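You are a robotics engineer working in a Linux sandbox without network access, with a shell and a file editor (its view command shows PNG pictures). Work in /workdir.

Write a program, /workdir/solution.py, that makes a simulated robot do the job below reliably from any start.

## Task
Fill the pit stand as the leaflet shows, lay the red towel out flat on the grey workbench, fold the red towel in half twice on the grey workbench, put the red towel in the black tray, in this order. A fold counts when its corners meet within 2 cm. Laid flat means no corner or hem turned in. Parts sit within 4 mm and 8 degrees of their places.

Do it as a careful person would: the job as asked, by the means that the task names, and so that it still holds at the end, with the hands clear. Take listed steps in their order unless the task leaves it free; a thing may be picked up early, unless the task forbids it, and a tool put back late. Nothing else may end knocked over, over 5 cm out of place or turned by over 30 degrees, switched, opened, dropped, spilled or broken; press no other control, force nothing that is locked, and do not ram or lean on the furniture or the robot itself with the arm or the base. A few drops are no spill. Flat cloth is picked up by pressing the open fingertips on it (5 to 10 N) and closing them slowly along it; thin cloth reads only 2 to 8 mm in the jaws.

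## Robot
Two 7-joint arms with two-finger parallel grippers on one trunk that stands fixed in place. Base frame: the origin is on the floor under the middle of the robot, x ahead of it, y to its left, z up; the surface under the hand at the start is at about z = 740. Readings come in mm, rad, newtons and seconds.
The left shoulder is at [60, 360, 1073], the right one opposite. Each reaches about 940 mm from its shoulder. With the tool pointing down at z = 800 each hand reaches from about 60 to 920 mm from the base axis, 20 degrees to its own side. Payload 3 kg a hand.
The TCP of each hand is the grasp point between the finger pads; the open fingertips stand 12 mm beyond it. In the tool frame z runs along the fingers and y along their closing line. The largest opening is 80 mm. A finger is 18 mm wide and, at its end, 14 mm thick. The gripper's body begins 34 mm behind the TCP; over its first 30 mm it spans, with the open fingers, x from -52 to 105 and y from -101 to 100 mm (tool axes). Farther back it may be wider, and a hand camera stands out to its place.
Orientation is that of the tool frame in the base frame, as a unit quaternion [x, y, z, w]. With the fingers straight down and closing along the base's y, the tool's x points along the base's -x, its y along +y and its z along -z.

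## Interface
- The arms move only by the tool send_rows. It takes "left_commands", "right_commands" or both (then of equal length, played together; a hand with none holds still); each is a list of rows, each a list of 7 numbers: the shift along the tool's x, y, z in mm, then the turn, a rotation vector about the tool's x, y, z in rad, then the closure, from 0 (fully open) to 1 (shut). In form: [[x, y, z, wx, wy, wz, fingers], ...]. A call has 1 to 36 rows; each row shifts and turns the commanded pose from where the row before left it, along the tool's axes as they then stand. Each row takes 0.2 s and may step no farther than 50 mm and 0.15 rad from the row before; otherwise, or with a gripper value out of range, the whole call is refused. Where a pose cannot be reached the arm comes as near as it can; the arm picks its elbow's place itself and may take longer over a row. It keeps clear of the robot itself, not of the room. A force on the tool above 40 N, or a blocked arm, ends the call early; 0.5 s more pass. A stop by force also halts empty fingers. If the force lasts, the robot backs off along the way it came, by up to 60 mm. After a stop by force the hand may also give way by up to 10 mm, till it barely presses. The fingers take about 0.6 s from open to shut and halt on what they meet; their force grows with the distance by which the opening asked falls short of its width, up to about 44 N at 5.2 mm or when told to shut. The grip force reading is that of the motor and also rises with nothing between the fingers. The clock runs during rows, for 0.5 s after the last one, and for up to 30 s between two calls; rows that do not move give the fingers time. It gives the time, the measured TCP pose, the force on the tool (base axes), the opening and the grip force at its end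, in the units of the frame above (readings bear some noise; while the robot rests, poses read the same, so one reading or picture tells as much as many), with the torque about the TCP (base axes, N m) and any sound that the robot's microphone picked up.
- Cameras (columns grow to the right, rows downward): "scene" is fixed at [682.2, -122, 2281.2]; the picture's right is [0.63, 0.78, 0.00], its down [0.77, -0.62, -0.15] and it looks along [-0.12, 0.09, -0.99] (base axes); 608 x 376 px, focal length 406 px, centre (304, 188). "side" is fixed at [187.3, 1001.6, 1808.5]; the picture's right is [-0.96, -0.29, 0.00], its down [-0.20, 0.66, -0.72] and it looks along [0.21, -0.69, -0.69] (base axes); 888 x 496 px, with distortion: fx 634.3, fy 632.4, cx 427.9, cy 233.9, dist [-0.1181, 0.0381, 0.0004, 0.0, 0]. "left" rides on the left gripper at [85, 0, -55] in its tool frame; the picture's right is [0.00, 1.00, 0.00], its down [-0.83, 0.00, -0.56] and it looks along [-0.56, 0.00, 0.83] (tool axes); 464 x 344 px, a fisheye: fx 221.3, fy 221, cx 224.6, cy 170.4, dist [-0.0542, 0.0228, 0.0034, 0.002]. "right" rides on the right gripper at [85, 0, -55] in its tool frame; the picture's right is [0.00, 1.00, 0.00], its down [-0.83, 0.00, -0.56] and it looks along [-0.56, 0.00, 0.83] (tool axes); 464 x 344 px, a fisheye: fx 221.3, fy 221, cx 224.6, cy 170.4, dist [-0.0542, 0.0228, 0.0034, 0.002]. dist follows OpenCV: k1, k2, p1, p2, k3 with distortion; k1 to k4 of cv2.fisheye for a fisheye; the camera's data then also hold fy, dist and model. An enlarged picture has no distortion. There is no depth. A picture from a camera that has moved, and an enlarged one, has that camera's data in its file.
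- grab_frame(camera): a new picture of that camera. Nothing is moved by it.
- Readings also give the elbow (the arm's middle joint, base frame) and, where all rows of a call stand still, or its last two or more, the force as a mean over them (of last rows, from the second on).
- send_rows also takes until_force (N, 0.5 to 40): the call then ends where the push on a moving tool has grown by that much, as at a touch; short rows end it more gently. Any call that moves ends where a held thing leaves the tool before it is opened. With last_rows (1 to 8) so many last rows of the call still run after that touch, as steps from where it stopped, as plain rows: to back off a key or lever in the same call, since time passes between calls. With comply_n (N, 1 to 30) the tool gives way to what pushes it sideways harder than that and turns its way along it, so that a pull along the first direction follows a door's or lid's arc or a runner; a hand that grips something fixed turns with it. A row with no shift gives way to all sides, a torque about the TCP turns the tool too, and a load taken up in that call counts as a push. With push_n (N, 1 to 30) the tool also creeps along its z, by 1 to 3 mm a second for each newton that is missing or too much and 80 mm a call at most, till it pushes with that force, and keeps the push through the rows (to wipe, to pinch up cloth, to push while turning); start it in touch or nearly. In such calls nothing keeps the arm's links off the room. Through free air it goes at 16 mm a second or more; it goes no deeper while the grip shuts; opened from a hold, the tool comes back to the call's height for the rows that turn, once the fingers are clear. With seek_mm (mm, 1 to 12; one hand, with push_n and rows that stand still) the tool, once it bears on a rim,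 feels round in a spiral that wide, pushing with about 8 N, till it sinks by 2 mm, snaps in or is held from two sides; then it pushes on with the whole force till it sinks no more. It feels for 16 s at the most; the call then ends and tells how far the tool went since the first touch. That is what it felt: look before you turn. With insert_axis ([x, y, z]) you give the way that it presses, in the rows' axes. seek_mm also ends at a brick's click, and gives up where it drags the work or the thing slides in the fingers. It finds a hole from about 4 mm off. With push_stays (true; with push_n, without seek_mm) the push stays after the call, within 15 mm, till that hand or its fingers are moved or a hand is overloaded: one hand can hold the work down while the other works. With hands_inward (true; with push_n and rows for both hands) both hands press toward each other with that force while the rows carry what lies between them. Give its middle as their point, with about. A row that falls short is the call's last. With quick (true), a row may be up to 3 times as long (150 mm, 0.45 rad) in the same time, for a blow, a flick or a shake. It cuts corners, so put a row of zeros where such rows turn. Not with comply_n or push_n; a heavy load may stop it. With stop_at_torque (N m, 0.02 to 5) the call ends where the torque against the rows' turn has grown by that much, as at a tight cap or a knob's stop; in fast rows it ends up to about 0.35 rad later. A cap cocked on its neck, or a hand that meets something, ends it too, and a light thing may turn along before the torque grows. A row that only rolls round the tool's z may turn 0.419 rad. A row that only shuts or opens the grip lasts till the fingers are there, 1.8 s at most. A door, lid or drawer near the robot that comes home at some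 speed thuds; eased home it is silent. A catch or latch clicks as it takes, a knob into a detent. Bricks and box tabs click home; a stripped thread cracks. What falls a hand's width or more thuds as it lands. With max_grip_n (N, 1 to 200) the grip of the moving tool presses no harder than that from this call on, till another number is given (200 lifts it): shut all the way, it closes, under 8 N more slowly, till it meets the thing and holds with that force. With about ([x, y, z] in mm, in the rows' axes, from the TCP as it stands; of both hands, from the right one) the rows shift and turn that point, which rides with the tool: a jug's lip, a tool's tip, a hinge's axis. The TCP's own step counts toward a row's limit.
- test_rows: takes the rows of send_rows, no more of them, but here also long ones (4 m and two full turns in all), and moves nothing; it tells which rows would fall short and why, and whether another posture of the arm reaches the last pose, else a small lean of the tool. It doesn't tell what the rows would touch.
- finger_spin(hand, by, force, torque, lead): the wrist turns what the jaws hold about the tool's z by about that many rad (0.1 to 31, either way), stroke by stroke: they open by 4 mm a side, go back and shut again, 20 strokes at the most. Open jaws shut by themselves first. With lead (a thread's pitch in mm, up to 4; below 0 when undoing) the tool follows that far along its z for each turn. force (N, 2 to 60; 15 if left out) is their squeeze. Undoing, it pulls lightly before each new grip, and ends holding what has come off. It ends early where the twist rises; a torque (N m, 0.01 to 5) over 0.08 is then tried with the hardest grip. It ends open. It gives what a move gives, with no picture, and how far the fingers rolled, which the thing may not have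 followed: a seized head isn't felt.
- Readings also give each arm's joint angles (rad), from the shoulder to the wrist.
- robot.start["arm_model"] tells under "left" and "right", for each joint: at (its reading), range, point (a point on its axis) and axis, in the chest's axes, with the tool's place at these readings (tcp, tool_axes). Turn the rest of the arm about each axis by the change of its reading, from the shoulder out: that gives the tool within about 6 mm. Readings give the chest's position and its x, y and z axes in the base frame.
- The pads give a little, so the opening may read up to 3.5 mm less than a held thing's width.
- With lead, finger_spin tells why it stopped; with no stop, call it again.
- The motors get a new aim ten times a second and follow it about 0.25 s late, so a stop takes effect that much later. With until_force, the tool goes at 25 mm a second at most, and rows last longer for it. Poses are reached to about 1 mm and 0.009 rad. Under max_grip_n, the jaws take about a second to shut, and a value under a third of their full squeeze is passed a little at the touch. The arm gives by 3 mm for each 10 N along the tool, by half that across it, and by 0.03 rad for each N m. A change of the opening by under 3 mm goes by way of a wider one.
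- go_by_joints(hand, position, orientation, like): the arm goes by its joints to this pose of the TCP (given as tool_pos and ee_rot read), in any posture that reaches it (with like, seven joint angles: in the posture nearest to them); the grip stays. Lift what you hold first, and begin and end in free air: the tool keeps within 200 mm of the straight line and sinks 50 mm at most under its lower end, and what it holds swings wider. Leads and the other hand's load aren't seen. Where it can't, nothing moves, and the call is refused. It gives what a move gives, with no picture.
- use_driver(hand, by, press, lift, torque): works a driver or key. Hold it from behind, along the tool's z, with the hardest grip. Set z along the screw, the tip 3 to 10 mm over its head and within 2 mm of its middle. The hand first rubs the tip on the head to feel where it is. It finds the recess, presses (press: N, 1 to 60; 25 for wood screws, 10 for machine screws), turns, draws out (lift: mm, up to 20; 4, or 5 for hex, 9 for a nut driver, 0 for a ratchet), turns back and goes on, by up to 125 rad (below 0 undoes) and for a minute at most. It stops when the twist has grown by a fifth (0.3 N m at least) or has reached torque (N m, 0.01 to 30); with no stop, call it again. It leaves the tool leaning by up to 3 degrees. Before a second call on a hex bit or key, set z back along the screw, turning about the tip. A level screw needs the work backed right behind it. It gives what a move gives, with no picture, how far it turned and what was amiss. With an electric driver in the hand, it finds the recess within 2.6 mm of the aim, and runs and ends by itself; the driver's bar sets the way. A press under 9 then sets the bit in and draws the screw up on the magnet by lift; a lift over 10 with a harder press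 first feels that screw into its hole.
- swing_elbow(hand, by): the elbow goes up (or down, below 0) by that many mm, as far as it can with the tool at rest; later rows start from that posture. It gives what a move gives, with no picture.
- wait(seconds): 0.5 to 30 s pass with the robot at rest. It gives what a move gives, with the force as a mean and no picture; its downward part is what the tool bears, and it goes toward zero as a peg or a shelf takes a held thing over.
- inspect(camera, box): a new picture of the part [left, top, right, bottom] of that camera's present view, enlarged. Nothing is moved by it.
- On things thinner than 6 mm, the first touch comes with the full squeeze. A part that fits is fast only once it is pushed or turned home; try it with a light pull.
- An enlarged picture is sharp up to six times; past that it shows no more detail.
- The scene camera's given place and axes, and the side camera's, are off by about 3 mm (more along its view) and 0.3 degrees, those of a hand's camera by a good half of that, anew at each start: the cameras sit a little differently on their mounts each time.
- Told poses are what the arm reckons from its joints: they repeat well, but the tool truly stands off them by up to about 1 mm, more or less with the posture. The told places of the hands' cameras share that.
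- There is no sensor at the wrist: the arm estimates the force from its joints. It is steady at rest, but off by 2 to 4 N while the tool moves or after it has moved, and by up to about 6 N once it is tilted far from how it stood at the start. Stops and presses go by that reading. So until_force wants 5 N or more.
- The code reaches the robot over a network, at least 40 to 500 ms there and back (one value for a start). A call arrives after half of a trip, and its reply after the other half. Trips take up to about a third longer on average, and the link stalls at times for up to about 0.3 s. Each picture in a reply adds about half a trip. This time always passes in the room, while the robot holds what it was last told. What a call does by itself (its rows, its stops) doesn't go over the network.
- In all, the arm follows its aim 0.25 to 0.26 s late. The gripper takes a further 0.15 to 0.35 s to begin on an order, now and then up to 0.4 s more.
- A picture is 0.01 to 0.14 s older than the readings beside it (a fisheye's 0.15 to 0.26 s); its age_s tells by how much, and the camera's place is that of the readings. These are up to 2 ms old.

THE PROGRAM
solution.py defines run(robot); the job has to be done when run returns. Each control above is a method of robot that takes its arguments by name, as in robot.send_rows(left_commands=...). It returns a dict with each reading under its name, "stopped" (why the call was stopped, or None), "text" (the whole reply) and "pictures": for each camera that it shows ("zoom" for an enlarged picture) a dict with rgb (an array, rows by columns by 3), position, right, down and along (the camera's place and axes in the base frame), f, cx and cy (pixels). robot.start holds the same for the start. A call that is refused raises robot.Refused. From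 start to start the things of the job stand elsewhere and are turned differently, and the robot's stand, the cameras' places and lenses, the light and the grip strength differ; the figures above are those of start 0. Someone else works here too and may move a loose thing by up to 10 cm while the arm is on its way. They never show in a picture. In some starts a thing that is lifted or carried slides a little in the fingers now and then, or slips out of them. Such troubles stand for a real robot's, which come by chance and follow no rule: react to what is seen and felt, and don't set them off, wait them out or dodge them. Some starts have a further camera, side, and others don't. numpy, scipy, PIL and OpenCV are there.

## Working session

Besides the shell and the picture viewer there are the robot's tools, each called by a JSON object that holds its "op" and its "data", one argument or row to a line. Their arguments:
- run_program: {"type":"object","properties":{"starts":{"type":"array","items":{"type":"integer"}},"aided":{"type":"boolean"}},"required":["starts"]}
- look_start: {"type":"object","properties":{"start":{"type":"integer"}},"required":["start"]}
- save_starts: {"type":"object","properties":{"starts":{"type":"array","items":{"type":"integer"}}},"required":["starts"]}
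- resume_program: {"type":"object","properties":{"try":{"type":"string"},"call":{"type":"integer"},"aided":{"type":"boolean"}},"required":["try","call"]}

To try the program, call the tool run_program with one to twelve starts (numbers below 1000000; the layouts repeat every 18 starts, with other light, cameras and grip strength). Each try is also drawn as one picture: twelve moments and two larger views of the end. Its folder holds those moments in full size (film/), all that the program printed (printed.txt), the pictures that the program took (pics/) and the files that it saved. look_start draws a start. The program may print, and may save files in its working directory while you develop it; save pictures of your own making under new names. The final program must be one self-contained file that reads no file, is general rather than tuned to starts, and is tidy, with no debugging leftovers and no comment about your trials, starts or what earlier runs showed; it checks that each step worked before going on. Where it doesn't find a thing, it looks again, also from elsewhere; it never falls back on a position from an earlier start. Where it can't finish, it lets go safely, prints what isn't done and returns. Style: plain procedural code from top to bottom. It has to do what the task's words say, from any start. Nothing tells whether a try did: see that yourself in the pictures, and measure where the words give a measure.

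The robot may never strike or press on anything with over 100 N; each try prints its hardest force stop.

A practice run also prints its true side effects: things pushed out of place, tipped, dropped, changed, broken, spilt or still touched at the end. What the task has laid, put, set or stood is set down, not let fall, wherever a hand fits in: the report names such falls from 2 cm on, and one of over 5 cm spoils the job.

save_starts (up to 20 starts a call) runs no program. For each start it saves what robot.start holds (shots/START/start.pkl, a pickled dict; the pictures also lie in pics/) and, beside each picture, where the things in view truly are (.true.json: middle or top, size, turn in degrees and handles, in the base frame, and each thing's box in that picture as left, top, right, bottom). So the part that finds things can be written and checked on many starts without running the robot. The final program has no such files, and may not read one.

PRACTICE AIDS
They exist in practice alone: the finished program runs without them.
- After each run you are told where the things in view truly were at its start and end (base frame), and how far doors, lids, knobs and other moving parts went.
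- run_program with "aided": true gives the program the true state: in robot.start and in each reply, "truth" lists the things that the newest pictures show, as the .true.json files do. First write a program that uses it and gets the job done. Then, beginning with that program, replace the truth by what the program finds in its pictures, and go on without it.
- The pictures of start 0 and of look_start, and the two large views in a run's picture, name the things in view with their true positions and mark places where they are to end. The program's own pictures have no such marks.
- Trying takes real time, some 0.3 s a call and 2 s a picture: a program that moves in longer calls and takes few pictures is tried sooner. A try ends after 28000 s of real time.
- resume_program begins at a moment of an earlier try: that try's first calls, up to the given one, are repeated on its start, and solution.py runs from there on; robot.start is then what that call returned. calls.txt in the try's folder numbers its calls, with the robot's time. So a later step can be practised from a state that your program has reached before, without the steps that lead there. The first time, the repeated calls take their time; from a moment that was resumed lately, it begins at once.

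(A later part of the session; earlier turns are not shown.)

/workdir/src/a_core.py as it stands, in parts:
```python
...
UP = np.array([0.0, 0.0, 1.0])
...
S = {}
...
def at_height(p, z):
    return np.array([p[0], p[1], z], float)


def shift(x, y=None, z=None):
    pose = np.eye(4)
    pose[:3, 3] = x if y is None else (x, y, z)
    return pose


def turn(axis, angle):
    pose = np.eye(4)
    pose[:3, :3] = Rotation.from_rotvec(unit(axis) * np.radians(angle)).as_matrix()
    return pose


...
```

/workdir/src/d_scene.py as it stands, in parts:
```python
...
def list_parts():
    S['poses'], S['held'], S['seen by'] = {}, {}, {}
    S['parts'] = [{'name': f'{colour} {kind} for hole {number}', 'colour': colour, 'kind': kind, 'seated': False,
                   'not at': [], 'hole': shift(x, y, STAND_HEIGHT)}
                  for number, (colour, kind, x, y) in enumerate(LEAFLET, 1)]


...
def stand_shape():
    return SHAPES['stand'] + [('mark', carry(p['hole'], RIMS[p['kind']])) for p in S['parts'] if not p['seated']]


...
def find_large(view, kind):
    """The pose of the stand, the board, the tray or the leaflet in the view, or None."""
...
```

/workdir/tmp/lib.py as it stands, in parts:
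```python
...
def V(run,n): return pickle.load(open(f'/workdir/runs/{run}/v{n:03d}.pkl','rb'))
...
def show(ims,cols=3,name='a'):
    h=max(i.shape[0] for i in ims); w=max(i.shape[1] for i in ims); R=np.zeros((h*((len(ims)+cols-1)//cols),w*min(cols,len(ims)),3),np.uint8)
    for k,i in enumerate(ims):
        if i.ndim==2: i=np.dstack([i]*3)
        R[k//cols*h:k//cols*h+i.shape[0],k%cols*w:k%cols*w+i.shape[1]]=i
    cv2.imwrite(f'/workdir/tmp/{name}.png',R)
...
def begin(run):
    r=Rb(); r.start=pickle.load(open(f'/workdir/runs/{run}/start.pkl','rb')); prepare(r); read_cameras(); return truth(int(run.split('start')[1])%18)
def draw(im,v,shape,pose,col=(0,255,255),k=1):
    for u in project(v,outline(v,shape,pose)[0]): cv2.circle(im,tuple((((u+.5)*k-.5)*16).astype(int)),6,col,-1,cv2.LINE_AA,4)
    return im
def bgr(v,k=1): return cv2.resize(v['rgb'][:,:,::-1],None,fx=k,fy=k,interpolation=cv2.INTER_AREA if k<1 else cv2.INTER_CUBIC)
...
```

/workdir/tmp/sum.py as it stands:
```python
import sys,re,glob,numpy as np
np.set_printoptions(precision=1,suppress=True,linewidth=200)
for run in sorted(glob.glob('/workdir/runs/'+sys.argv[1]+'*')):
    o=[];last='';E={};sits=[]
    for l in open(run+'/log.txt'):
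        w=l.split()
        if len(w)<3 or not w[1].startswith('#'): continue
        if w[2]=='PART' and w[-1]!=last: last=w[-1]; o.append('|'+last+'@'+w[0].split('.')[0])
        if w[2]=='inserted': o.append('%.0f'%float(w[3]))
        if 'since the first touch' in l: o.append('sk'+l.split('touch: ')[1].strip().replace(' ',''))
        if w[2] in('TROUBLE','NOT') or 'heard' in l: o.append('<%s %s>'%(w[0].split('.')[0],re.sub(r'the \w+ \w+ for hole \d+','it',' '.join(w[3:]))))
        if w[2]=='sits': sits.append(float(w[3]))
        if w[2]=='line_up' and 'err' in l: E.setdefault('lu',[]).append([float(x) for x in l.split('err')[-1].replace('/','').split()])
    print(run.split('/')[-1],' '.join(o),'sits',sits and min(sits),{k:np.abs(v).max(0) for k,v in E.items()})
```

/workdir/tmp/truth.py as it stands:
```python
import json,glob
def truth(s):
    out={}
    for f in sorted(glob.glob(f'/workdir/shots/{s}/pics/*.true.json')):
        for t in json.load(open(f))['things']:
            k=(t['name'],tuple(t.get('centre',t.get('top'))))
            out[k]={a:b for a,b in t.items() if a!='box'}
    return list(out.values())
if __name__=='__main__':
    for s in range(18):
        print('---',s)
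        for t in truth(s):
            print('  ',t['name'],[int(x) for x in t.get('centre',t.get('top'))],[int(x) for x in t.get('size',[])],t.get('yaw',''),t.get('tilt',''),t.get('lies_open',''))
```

```bash
cd /workdir; python3 tmp/sum.py 018; grep -h calibrate runs/018*/log.txt; grep -h taker runs/018*/log.txt | cut -c1-170 | sed 's/err //g' | head -30
```

```text
018_start36 |1@44 -1 |2@74 -1 |3@102 1 |4@134 14 sk[-0.5,-0.4,-15.2] |5@162 -1 |6@190 18 sk[2.6,0.0,-2.6] |7@264 -0 |8@315 -1 |9@365 -0 |10@413 14 sk[2.0,1.0,-2.2] <478 SEATED> sits 0.33 {'lu': array([1.1, 1.6, 1.6, 1. ])}
018_start45 |1@49 <82 the stand is not seen under the part> <123 the stand is not seen under the part> <134 send_rows heard: thud> 16 sk[3.1,-0.1,-0.1] <186 the stand is not seen under the part> <234 the stand does not keep still> -0 |2@288 14 sk[-1.3,-1.1,0.2] |3@332 -1 |4@368 13 sk[-0.3,-0.7,-15.1] |5@427 <437 go_by_joints was refused: it found no way there; nothing moved> <445 go_by_joints was refused: it found no way there; nothing moved> <445 the right arm has no clear way> <445 the right arm has no clear way> <445 the right arm has no clear way> <445 the right arm has no clear way> sits 0.96 {'lu': array([0.9, 1.2, 1.4, 1. ])}
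018_start48 |1@44 13 sk[3.0,2.0,-17.0] |2@79 <95 stopped in row 6 (left hand): the held thing left the tool; the commanded pose is now the measured one> -1 |3@145 -1 |4@174 -0 |5@200 <216 it is not in the right hand> <245 it is not in the right hand> 14 sk[0.6,-1.6,0.1] |6@317 -1 |7@365 14 sk[0.7,-2.6,-3.0] |8@436 -0 |9@487 1 |10@541 -0 sits 0.57 {'lu': array([1.1, 2.5, 1.6, 1. ])}
018_start51 |1@52 <81 the stand is not seen under the part> -1 |2@121 14 sk[-0.7,-2.4,0.2] |3@160 <203 the hand met something on its way down to it> 4 sk[1.0,-0.7,0.2] |4@274 12 sk[-1.4,-1.6,0.4] |5@314 13 sk[-0.4,-0.8,0.2] |6@346 20 sk[-1.1,2.5,-17.0] |7@410 17 sk[0.5,-2.8,-16.9] |8@471 <488 stopped in row 1 (right hand): the force on the tool passed its limit at 40 N (the readings are from after the stop); the commanded pose is now the measured one> <491 it is no longer where it was> <533 it is not seen> <574 it is not seen> <615 it is not seen> <656 it is not seen> sits 0.75 {'lu': array([1.8, 2.5, 0.9, 1. ])}
   0.0 #1 calibrate left 0.7606215071358706 [ 1.2  1.4 -3.4]
   3.2 #3 calibrate right 0.7162031578259654 [-0.2 -0.5  2.2]
   0.0 #1 calibrate left 0.7320088715041385 [-0.1  1.3  2.7]
   5.6 #5 calibrate right 0.7394355704160321 [-2.8  2.8  3.2]
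   0.0 #1 calibrate left 0.7249880007617545 [-0.9 -0.2 -1.5]
   3.1 #3 calibrate right 0.7167287721744707 [ 2.3  0.7 -2.1]
   0.0 #1 calibrate left 0.7222516200688495 [-2.  -0.7  2. ]
   5.4 #5 calibrate right 0.7274069867261023 [-0.9  1.6 -2. ]
 221.7 #131 taker [0.82, 0.82, 0.84, 0.82] -1.2 0.3 2.1 / -2 ['2.4 -1.2 5.0 / -4', '2.5 -1.3 5.1 / -4', '2.7 -1.3 5.1 / -4', '2.4 -1.3 5.0 / -4']
 286.1 #161 taker [0.84, 0.84, 0.84, 0.85] -0.5 1.7 0.6 / -1 ['0.7 0.2 0.1 / -0', '0.8 0.2 0.1 / -0', '2.6 0.7 -0.7 / -1', '4.4 1.1 -1.5 / -1']
 337.6 #192 taker [0.83, 0.83, 0.81, 0.83] 0.6 1.3 -0.4 / 0 ['0.4 -1.3 0.4 / -1', '0.4 -1.3 0.4 / -1', '2.2 -1.8 -0.4 / -1', '-1.9 -0.7 1.5 / -0']
 385.8 #224 taker [0.84, 0.84, 0.83, 0.84] 0.3 0.4 0.1 / -0 ['1.0 -0.9 0.0 / -0', '1.0 -0.9 0.0 / -0', '2.7 -0.6 -0.7 / -1', '-0.5 -1.2 0.7 / -0']
 435.1 #257 taker [0.79, 0.78, 0.77, 0.77] 0.5 0.9 0.2 / 0 ['-0.2 -1.5 1.0 / -0', '-0.2 -1.5 1.0 / -0', '-2.7 -0.8 2.1 / -0', '-10.0 1.0 5.3 / 1']
 282.8 #181 taker [0.31, 0.94, 0.94, 0.94] -2.0 0.5 9.0 / 14 ['-3.8 1.5 7.5 / 15', '1.5 -1.0 0.5 / 0', '1.5 -1.0 0.5 / 0', '1.4 -1.0 0.5 / 0']
 336.5 #215 taker [0.78, 0.77, 0.8, 0.79] -0.1 1.1 -0.5 / 0 ['1.4 -0.7 -0.5 / -0', '1.5 -0.6 -0.6 / -0', '2.6 -0.4 -1.1 / -0', '3.9 -0.1 -1.7 / -1']
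 390.2 #247 taker [0.76, 0.77, 0.77, 0.78] -1.5 1.7 -0.1 / -0 ['-0.4 -0.5 0.2 / 0', '2.3 0.2 -1.2 / -0', '0.1 -0.3 -0.1 / 0', '3.8 0.5 -2.0 / -0']
 460.5 #281 taker [0.73, 0.74, 0.72, 0.73] -1.8 0.4 1.5 / -1 ['-2.1 -1.1 2.0 / 0', '3.0 -2.4 -0.3 / -1', '0.5 -1.8 0.8 / -0', '-2.0 -1.1 2.0 / 0']
 506.5 #309 taker [0.83, 0.83, 0.72, 0.76] -0.3 2.4 0.2 / -0 ['0.7 2.2 1.0 / -1', '0.7 2.2 1.0 / -1', '3.1 3.2 3.6 / -2', '5.1 4.1 7.0 / -5']
 563.9 #344 taker [0.31, 0.81, 0.8, 0.83] -1.6 0.1 1.3 / -2 ['-1.3 1.9 2.8 / -2', '-0.6 -1.8 -1.2 / -0', '0.9 -1.5 -1.4 / -0', '-1.9 -2.0 -0.9 / -0']
 235.2 #123 taker [0.85, 0.85, 0.85, 0.86] -0.4 0.7 0.8 / -0 ['0.9 1.6 0.8 / 1', '0.9 1.6 0.8 / 1', '0.9 1.6 0.8 / 1', '0.9 1.6 0.8 / 1']
 377.4 #201 taker [0.91, 0.8, 0.79, 0.91] -1.2 1.2 2.0 / -3 ['0.0 -0.5 0.6 / -0', '2.6 -1.5 5.6 / -5', '1.6 -1.1 4.8 / -5', '0.0 -0.5 0.6 / -0']
 441.7 #237 taker [0.75, 0.74, 0.74, 0.75] -0.7 1.5 0.4 / -0 ['-1.4 -0.2 0.8 / 0', '0.9 -0.7 -0.2 / 0', '2.9 -1.2 -1.1 / -0', '-1.2 -0.2 0.7 / 0']
```

```bash
cd /workdir && tmp/lg 018_start45 45 135 'PART|plan|find' | cut -c1-150; echo; tmp/lg 018_start48 60 79; tmp/lg 018_start48 400 436 | cut -c1-150; echo; tmp/lg 018_start45 426 446 PART;  tmp/lg 018_start51 470 492 PART
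```

```text
6 66.8 #29 held left [0.9, 0.9, 0.9, 0.9, 0.91] w 23.8 [-0.8 -0.1 48.4] [ -0.3 0.8 -57.3] err -0.1 0.8 1.5 / -0
7 73.3 #33 held left [0.89, 0.9, 0.89, 0.89, 0.89] w 23.8 [ 0.3 -0.8 48.8] [ -0.4 0.9 -57.3] err -0.2 -0.0 1.1 / 0
9 76.6 #36 held left [0.88, 0.89, 0.88, 0.88, 0.89] w 23.8 [-0.5 -0.9 48.8] [ -0.3 0.8 -57.3] err 0.4 -0.6 1.0 / 0
11 80.4 #39 line_up [-0.3, -2.76, -4.84] ang 0.5 share 0.46 [0.92, 0.91, 0.92, 0.92, 0.92] stand [356. 272.7 739.6] held [ 0.1 -0.6 48.4] [ -0.3 0.8 -
12 82.2 #41 TROUBLE the stand is not seen under the part
12 94.7 #47 >> send_rows stopped in row 8 (left hand): touch
14 113.1 #57 held left [0.88, 0.88, 0.88, 0.88, 0.89] w 23.6 [-0.7 0.9 47.4] [ -0.2 0. -57.3] err -0.5 1.2 0.7 / 0
15 119.7 #61 held left [0.9, 0.9, 0.9, 0.9, 0.9] w 23.2 [-0.3 -0. 50.5] [ 0.1 0. -57.3] err -0.2 0.1 1.0 / 0
17 123.6 #64 TROUBLE the stand is not seen under the part
17 134.0 #69 >> send_rows heard: thud

6 61.1 #27 held left [0.86, 0.86, 0.86, 0.86, 0.87] w 24.1 [ 0.2 0.1 48.2] [ -0.2 0.1 -57.3] err -1.6 0.1 0.6 / 1
7 63.4 #29 held left [0.92, 0.93, 0.93, 0.93, 0.93] w 24.1 [ 0.6 0.2 48.2] [ -0.1 -0.1 -57.3] err 0.2 -0.7 0.1 / 0
9 66.5 #32 line_up [-4.08, -0.16, -0.97] ang 0.3 share 0.65 [0.93, 0.93, 0.93, 0.93, 0.93] stand [454.9 302.6 743.5] held [ 0.8 0.3 48.2] [ -0.5 -0.1 -57.3] err -0.3 -1.1 0.4 / 0
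10 67.9 #34 line_up [0.53, -0.27, -0.09] ang 0.1 share 0.72 [0.93, 0.94, 0.94, 0.94, 0.94] stand [455.1 302.3 742.9] held [ 1. 0.1 48.4] [ -0.2 -0. -57.3] err 0.2 -0.9 0.8 / 0
10 70.0 #35 >> send_rows stopped in row 5 (left hand): touch
10 70.0 #35 inserted 13.290621493285926 [ 1.6 0.3 -0.7] 24.1
10 76.6 #36 >> send_rows the left tool went since the first touch: [3.0, 2.0, -17.0]
10 76.6 #36 >> send_rows stopped in row 4 (left hand): it sank and bears again, or is held from two sides
59 408.8 #258 held right [0.88, 0.88, 0.88, 0.88, 0.64] w 16.2 [ 0.2 0.1 81.3] [ -0.6 0. -57.3] err 0.6 0.6 0.9 / 1
62 412.4 #262 line_up [-0.5, -0.54, -3.1] ang 0.6 share 0.92 [0.64, 0.64, 0.65, 0.63, 0.66] stand [456.4 304.7 740.1] held [ 0.3 0.3 81.2] [ -1. 0. -5
62 414.7 #263 >> send_rows stopped in row 6 (right hand): touch
62 414.7 #263 inserted 14.403509385280245 [ 0.5 -0.5 -0.6] 16.2
62 432.9 #264 >> send_rows the right tool went since the first touch: [0.7, -2.6, -3.0]

65 427.6 #232 sits 1.04
65 427.6 #232 plan [((7.1), 'right', 'right', 180, 0, None)]
65 437.1 #237 TROUBLE go_by_joints was refused: it found no way there; nothing moved
65 437.1 #237 plan [((7.0), 'right', 'right', 180, 0, None)]
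65 445.4 #241 TROUBLE go_by_joints was refused: it found no way there; nothing moved
65 445.4 #241 plan [((7.0), 'right', 'right', 180, 0, None)]
65 445.4 #241 TROUBLE the right arm has no clear way
65 445.4 #241 plan [((7.0), 'right', 'right', 180, 0, None)]
65 445.4 #241 TROUBLE the right arm has no clear way
65 445.4 #241 plan [((7.0), 'right', 'right', 180, 0, None)]
65 445.4 #241 TROUBLE the right arm has no clear way
65 445.4 #241 plan [((7.0), 'right', 'right', 180, 0, None)]
65 445.4 #241 TROUBLE the right arm has no clear way
65 445.4 #241 Traceback (most recent call last):
70 471.9 #253 sits 0.75
70 471.9 #253 plan [((6.7), 'right', 'left', 180, 0, None), ((9.0), 'left', 'right', 180, 0, None)]
71 482.5 #258 find silver driver 10 right 0.77 (([497.2, 144.3, 754.3]), ([-1., 0., 0.]))
71 482.5 #258 find teal driver 8 right 0.89 (([494.9, 95. , 754.3]), ([-1., -0., 0.]))
71 488.3 #261 >> send_rows stopped in row 1 (right hand): the force on the tool passed its limit at 40 N (the readings are from after the stop)
71 488.3 #261 TROUBLE stopped in row 1 (right hand): the force on the tool passed its limit at 40 N (the readings are from after the stop)
71 490.0 #262 plan [((5.8), 'right', 'left', 180, 0, None), ((8.4), 'left', 'right', 180, 0, None)]
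72 491.9 #264 find silver driver 10 right 0.77 (([496.8, 144. , 754.3]), ([-1., 0., 0.]))
72 491.9 #264 find teal driver 8 right 0.39 None
73 491.9 #268 find teal driver 8 right 0.57 None
73 491.9 #268 TROUBLE the teal driver 8 is no longer where it was
```

```bash
cd /workdir && cat >> tmp/lib.py <<'E'
def VV(run,n):
    v=V(run,n); S['now'].update(v['now']); return v
def true_stand(v):
    t=[t for t in v['truth'] if t['name']=='pit stand'][0]; return shift(at_height(t['centre'],740))@turn(UP,t['yaw'])
E
cat > tmp/q9.py <<'E'
exec(open('/workdir/tmp/lib.py').read())
ims=[]
for run,ns in (('018_start45',(5,8,10,11)),('018_start48',(5,8,10,62))):
    begin(run); list_parts()
    for n in ns:
        v=VV(run,n); im=draw(bgr(v,.85),v,stand_shape(),true_stand(v),k=.85); p=find_large(v,'stand')
        if p is not None: draw(im,v,stand_shape(),p,(0,0,255),k=.85)
        ims.append(im)
show(ims,4)
E
python3 tmp/q9.py
```

```text
(no output)
```

View /workdir/tmp/a.png

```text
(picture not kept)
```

```bash
cd /workdir; cat > tmp/q9.py <<'E'
exec(open('/workdir/tmp/lib.py').read())
last={}
for n in range(1,95):
    try: v=V('018_start51',n)
    except: break
    for t in v['truth']:
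        if t['name'] in('pit stand','pit kit board','silver nut driver','teal nut driver') and last.get(t['name'])!=t['centre']: last[t['name']]=t['centre']; print(n,v['now']['time_s'],t['name'],t['centre'],t['yaw'])
    if n in (71,72): print(v['now']['right_tool_pos'],v['now']['right_ft_force'],v['now']['right_width'])
    if n>76: break
begin('018_start45')
E
python3 tmp/q9.py; sed -n 258,262p runs/018_start51/calls.txt; sed -n 232,242p runs/018_start45/calls.txt; ls runs/018_start45/film | tr '\n' ' '
```

```text
1 0.0 pit stand [351.0, 114.0, 751.0] -102.0
1 0.0 teal nut driver [496.0, 94.0, 754.0] -90.0
1 0.0 silver nut driver [496.0, 142.0, 754.0] -90.0
1 0.0 pit kit board [530.0, 190.0, 743.0] -90.0
38 274.6 pit stand [351.0, 113.0, 751.0] -102.0
45 314.2 pit stand [350.0, 112.0, 751.0] -102.0
52 346.5 pit stand [351.0, 111.0, 751.0] -102.0
54 366.8 teal nut driver [495.0, 101.0, 754.0] -89.0
54 366.8 silver nut driver [495.0, 149.0, 754.0] -89.0
54 366.8 pit kit board [530.0, 194.0, 743.0] -90.0
64 430.3 teal nut driver [495.0, 102.0, 754.0] -89.0
64 430.3 silver nut driver [496.0, 150.0, 754.0] -89.0
64 430.3 pit kit board [530.0, 195.0, 743.0] -90.0
[494.1, 93.3, 883.0] [-0.2, 1.0, 1.7] 35.5
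72 491.9 teal nut driver [496.0, 95.0, 870.0] -89.0
[493.9, 95.3, 882.8] [0.9, 1.2, -0.6] 15.9
73 491.9 teal nut driver [496.0, 94.0, 870.0] -89.0
74 499.2 teal nut driver [129.0, -17.0, 969.0] 169.0
76 518.5 teal nut driver [388.0, -340.0, 1019.0] 94.0
258 482.6 s inspect
259 484.9 s send_rows
260 487.2 s send_rows
261 488.3 s send_rows
262 490.0 s send_rows
232 427.8 s inspect
233 429.5 s send_rows
234 433.1 s go_by_joints
235 434.7 s go_by_joints
236 437.1 s go_by_joints
237 441.8 s go_by_joints
238 444.0 s go_by_joints
239 445.4 s go_by_joints
00_0s.png 01_47s.png 02_77s.png 03_95s.png 04_116s.png 05_138s.png 06_185s.png 07_218s.png 08_257s.png 09_305s.png 10_380s.png 11_446s.png 
```

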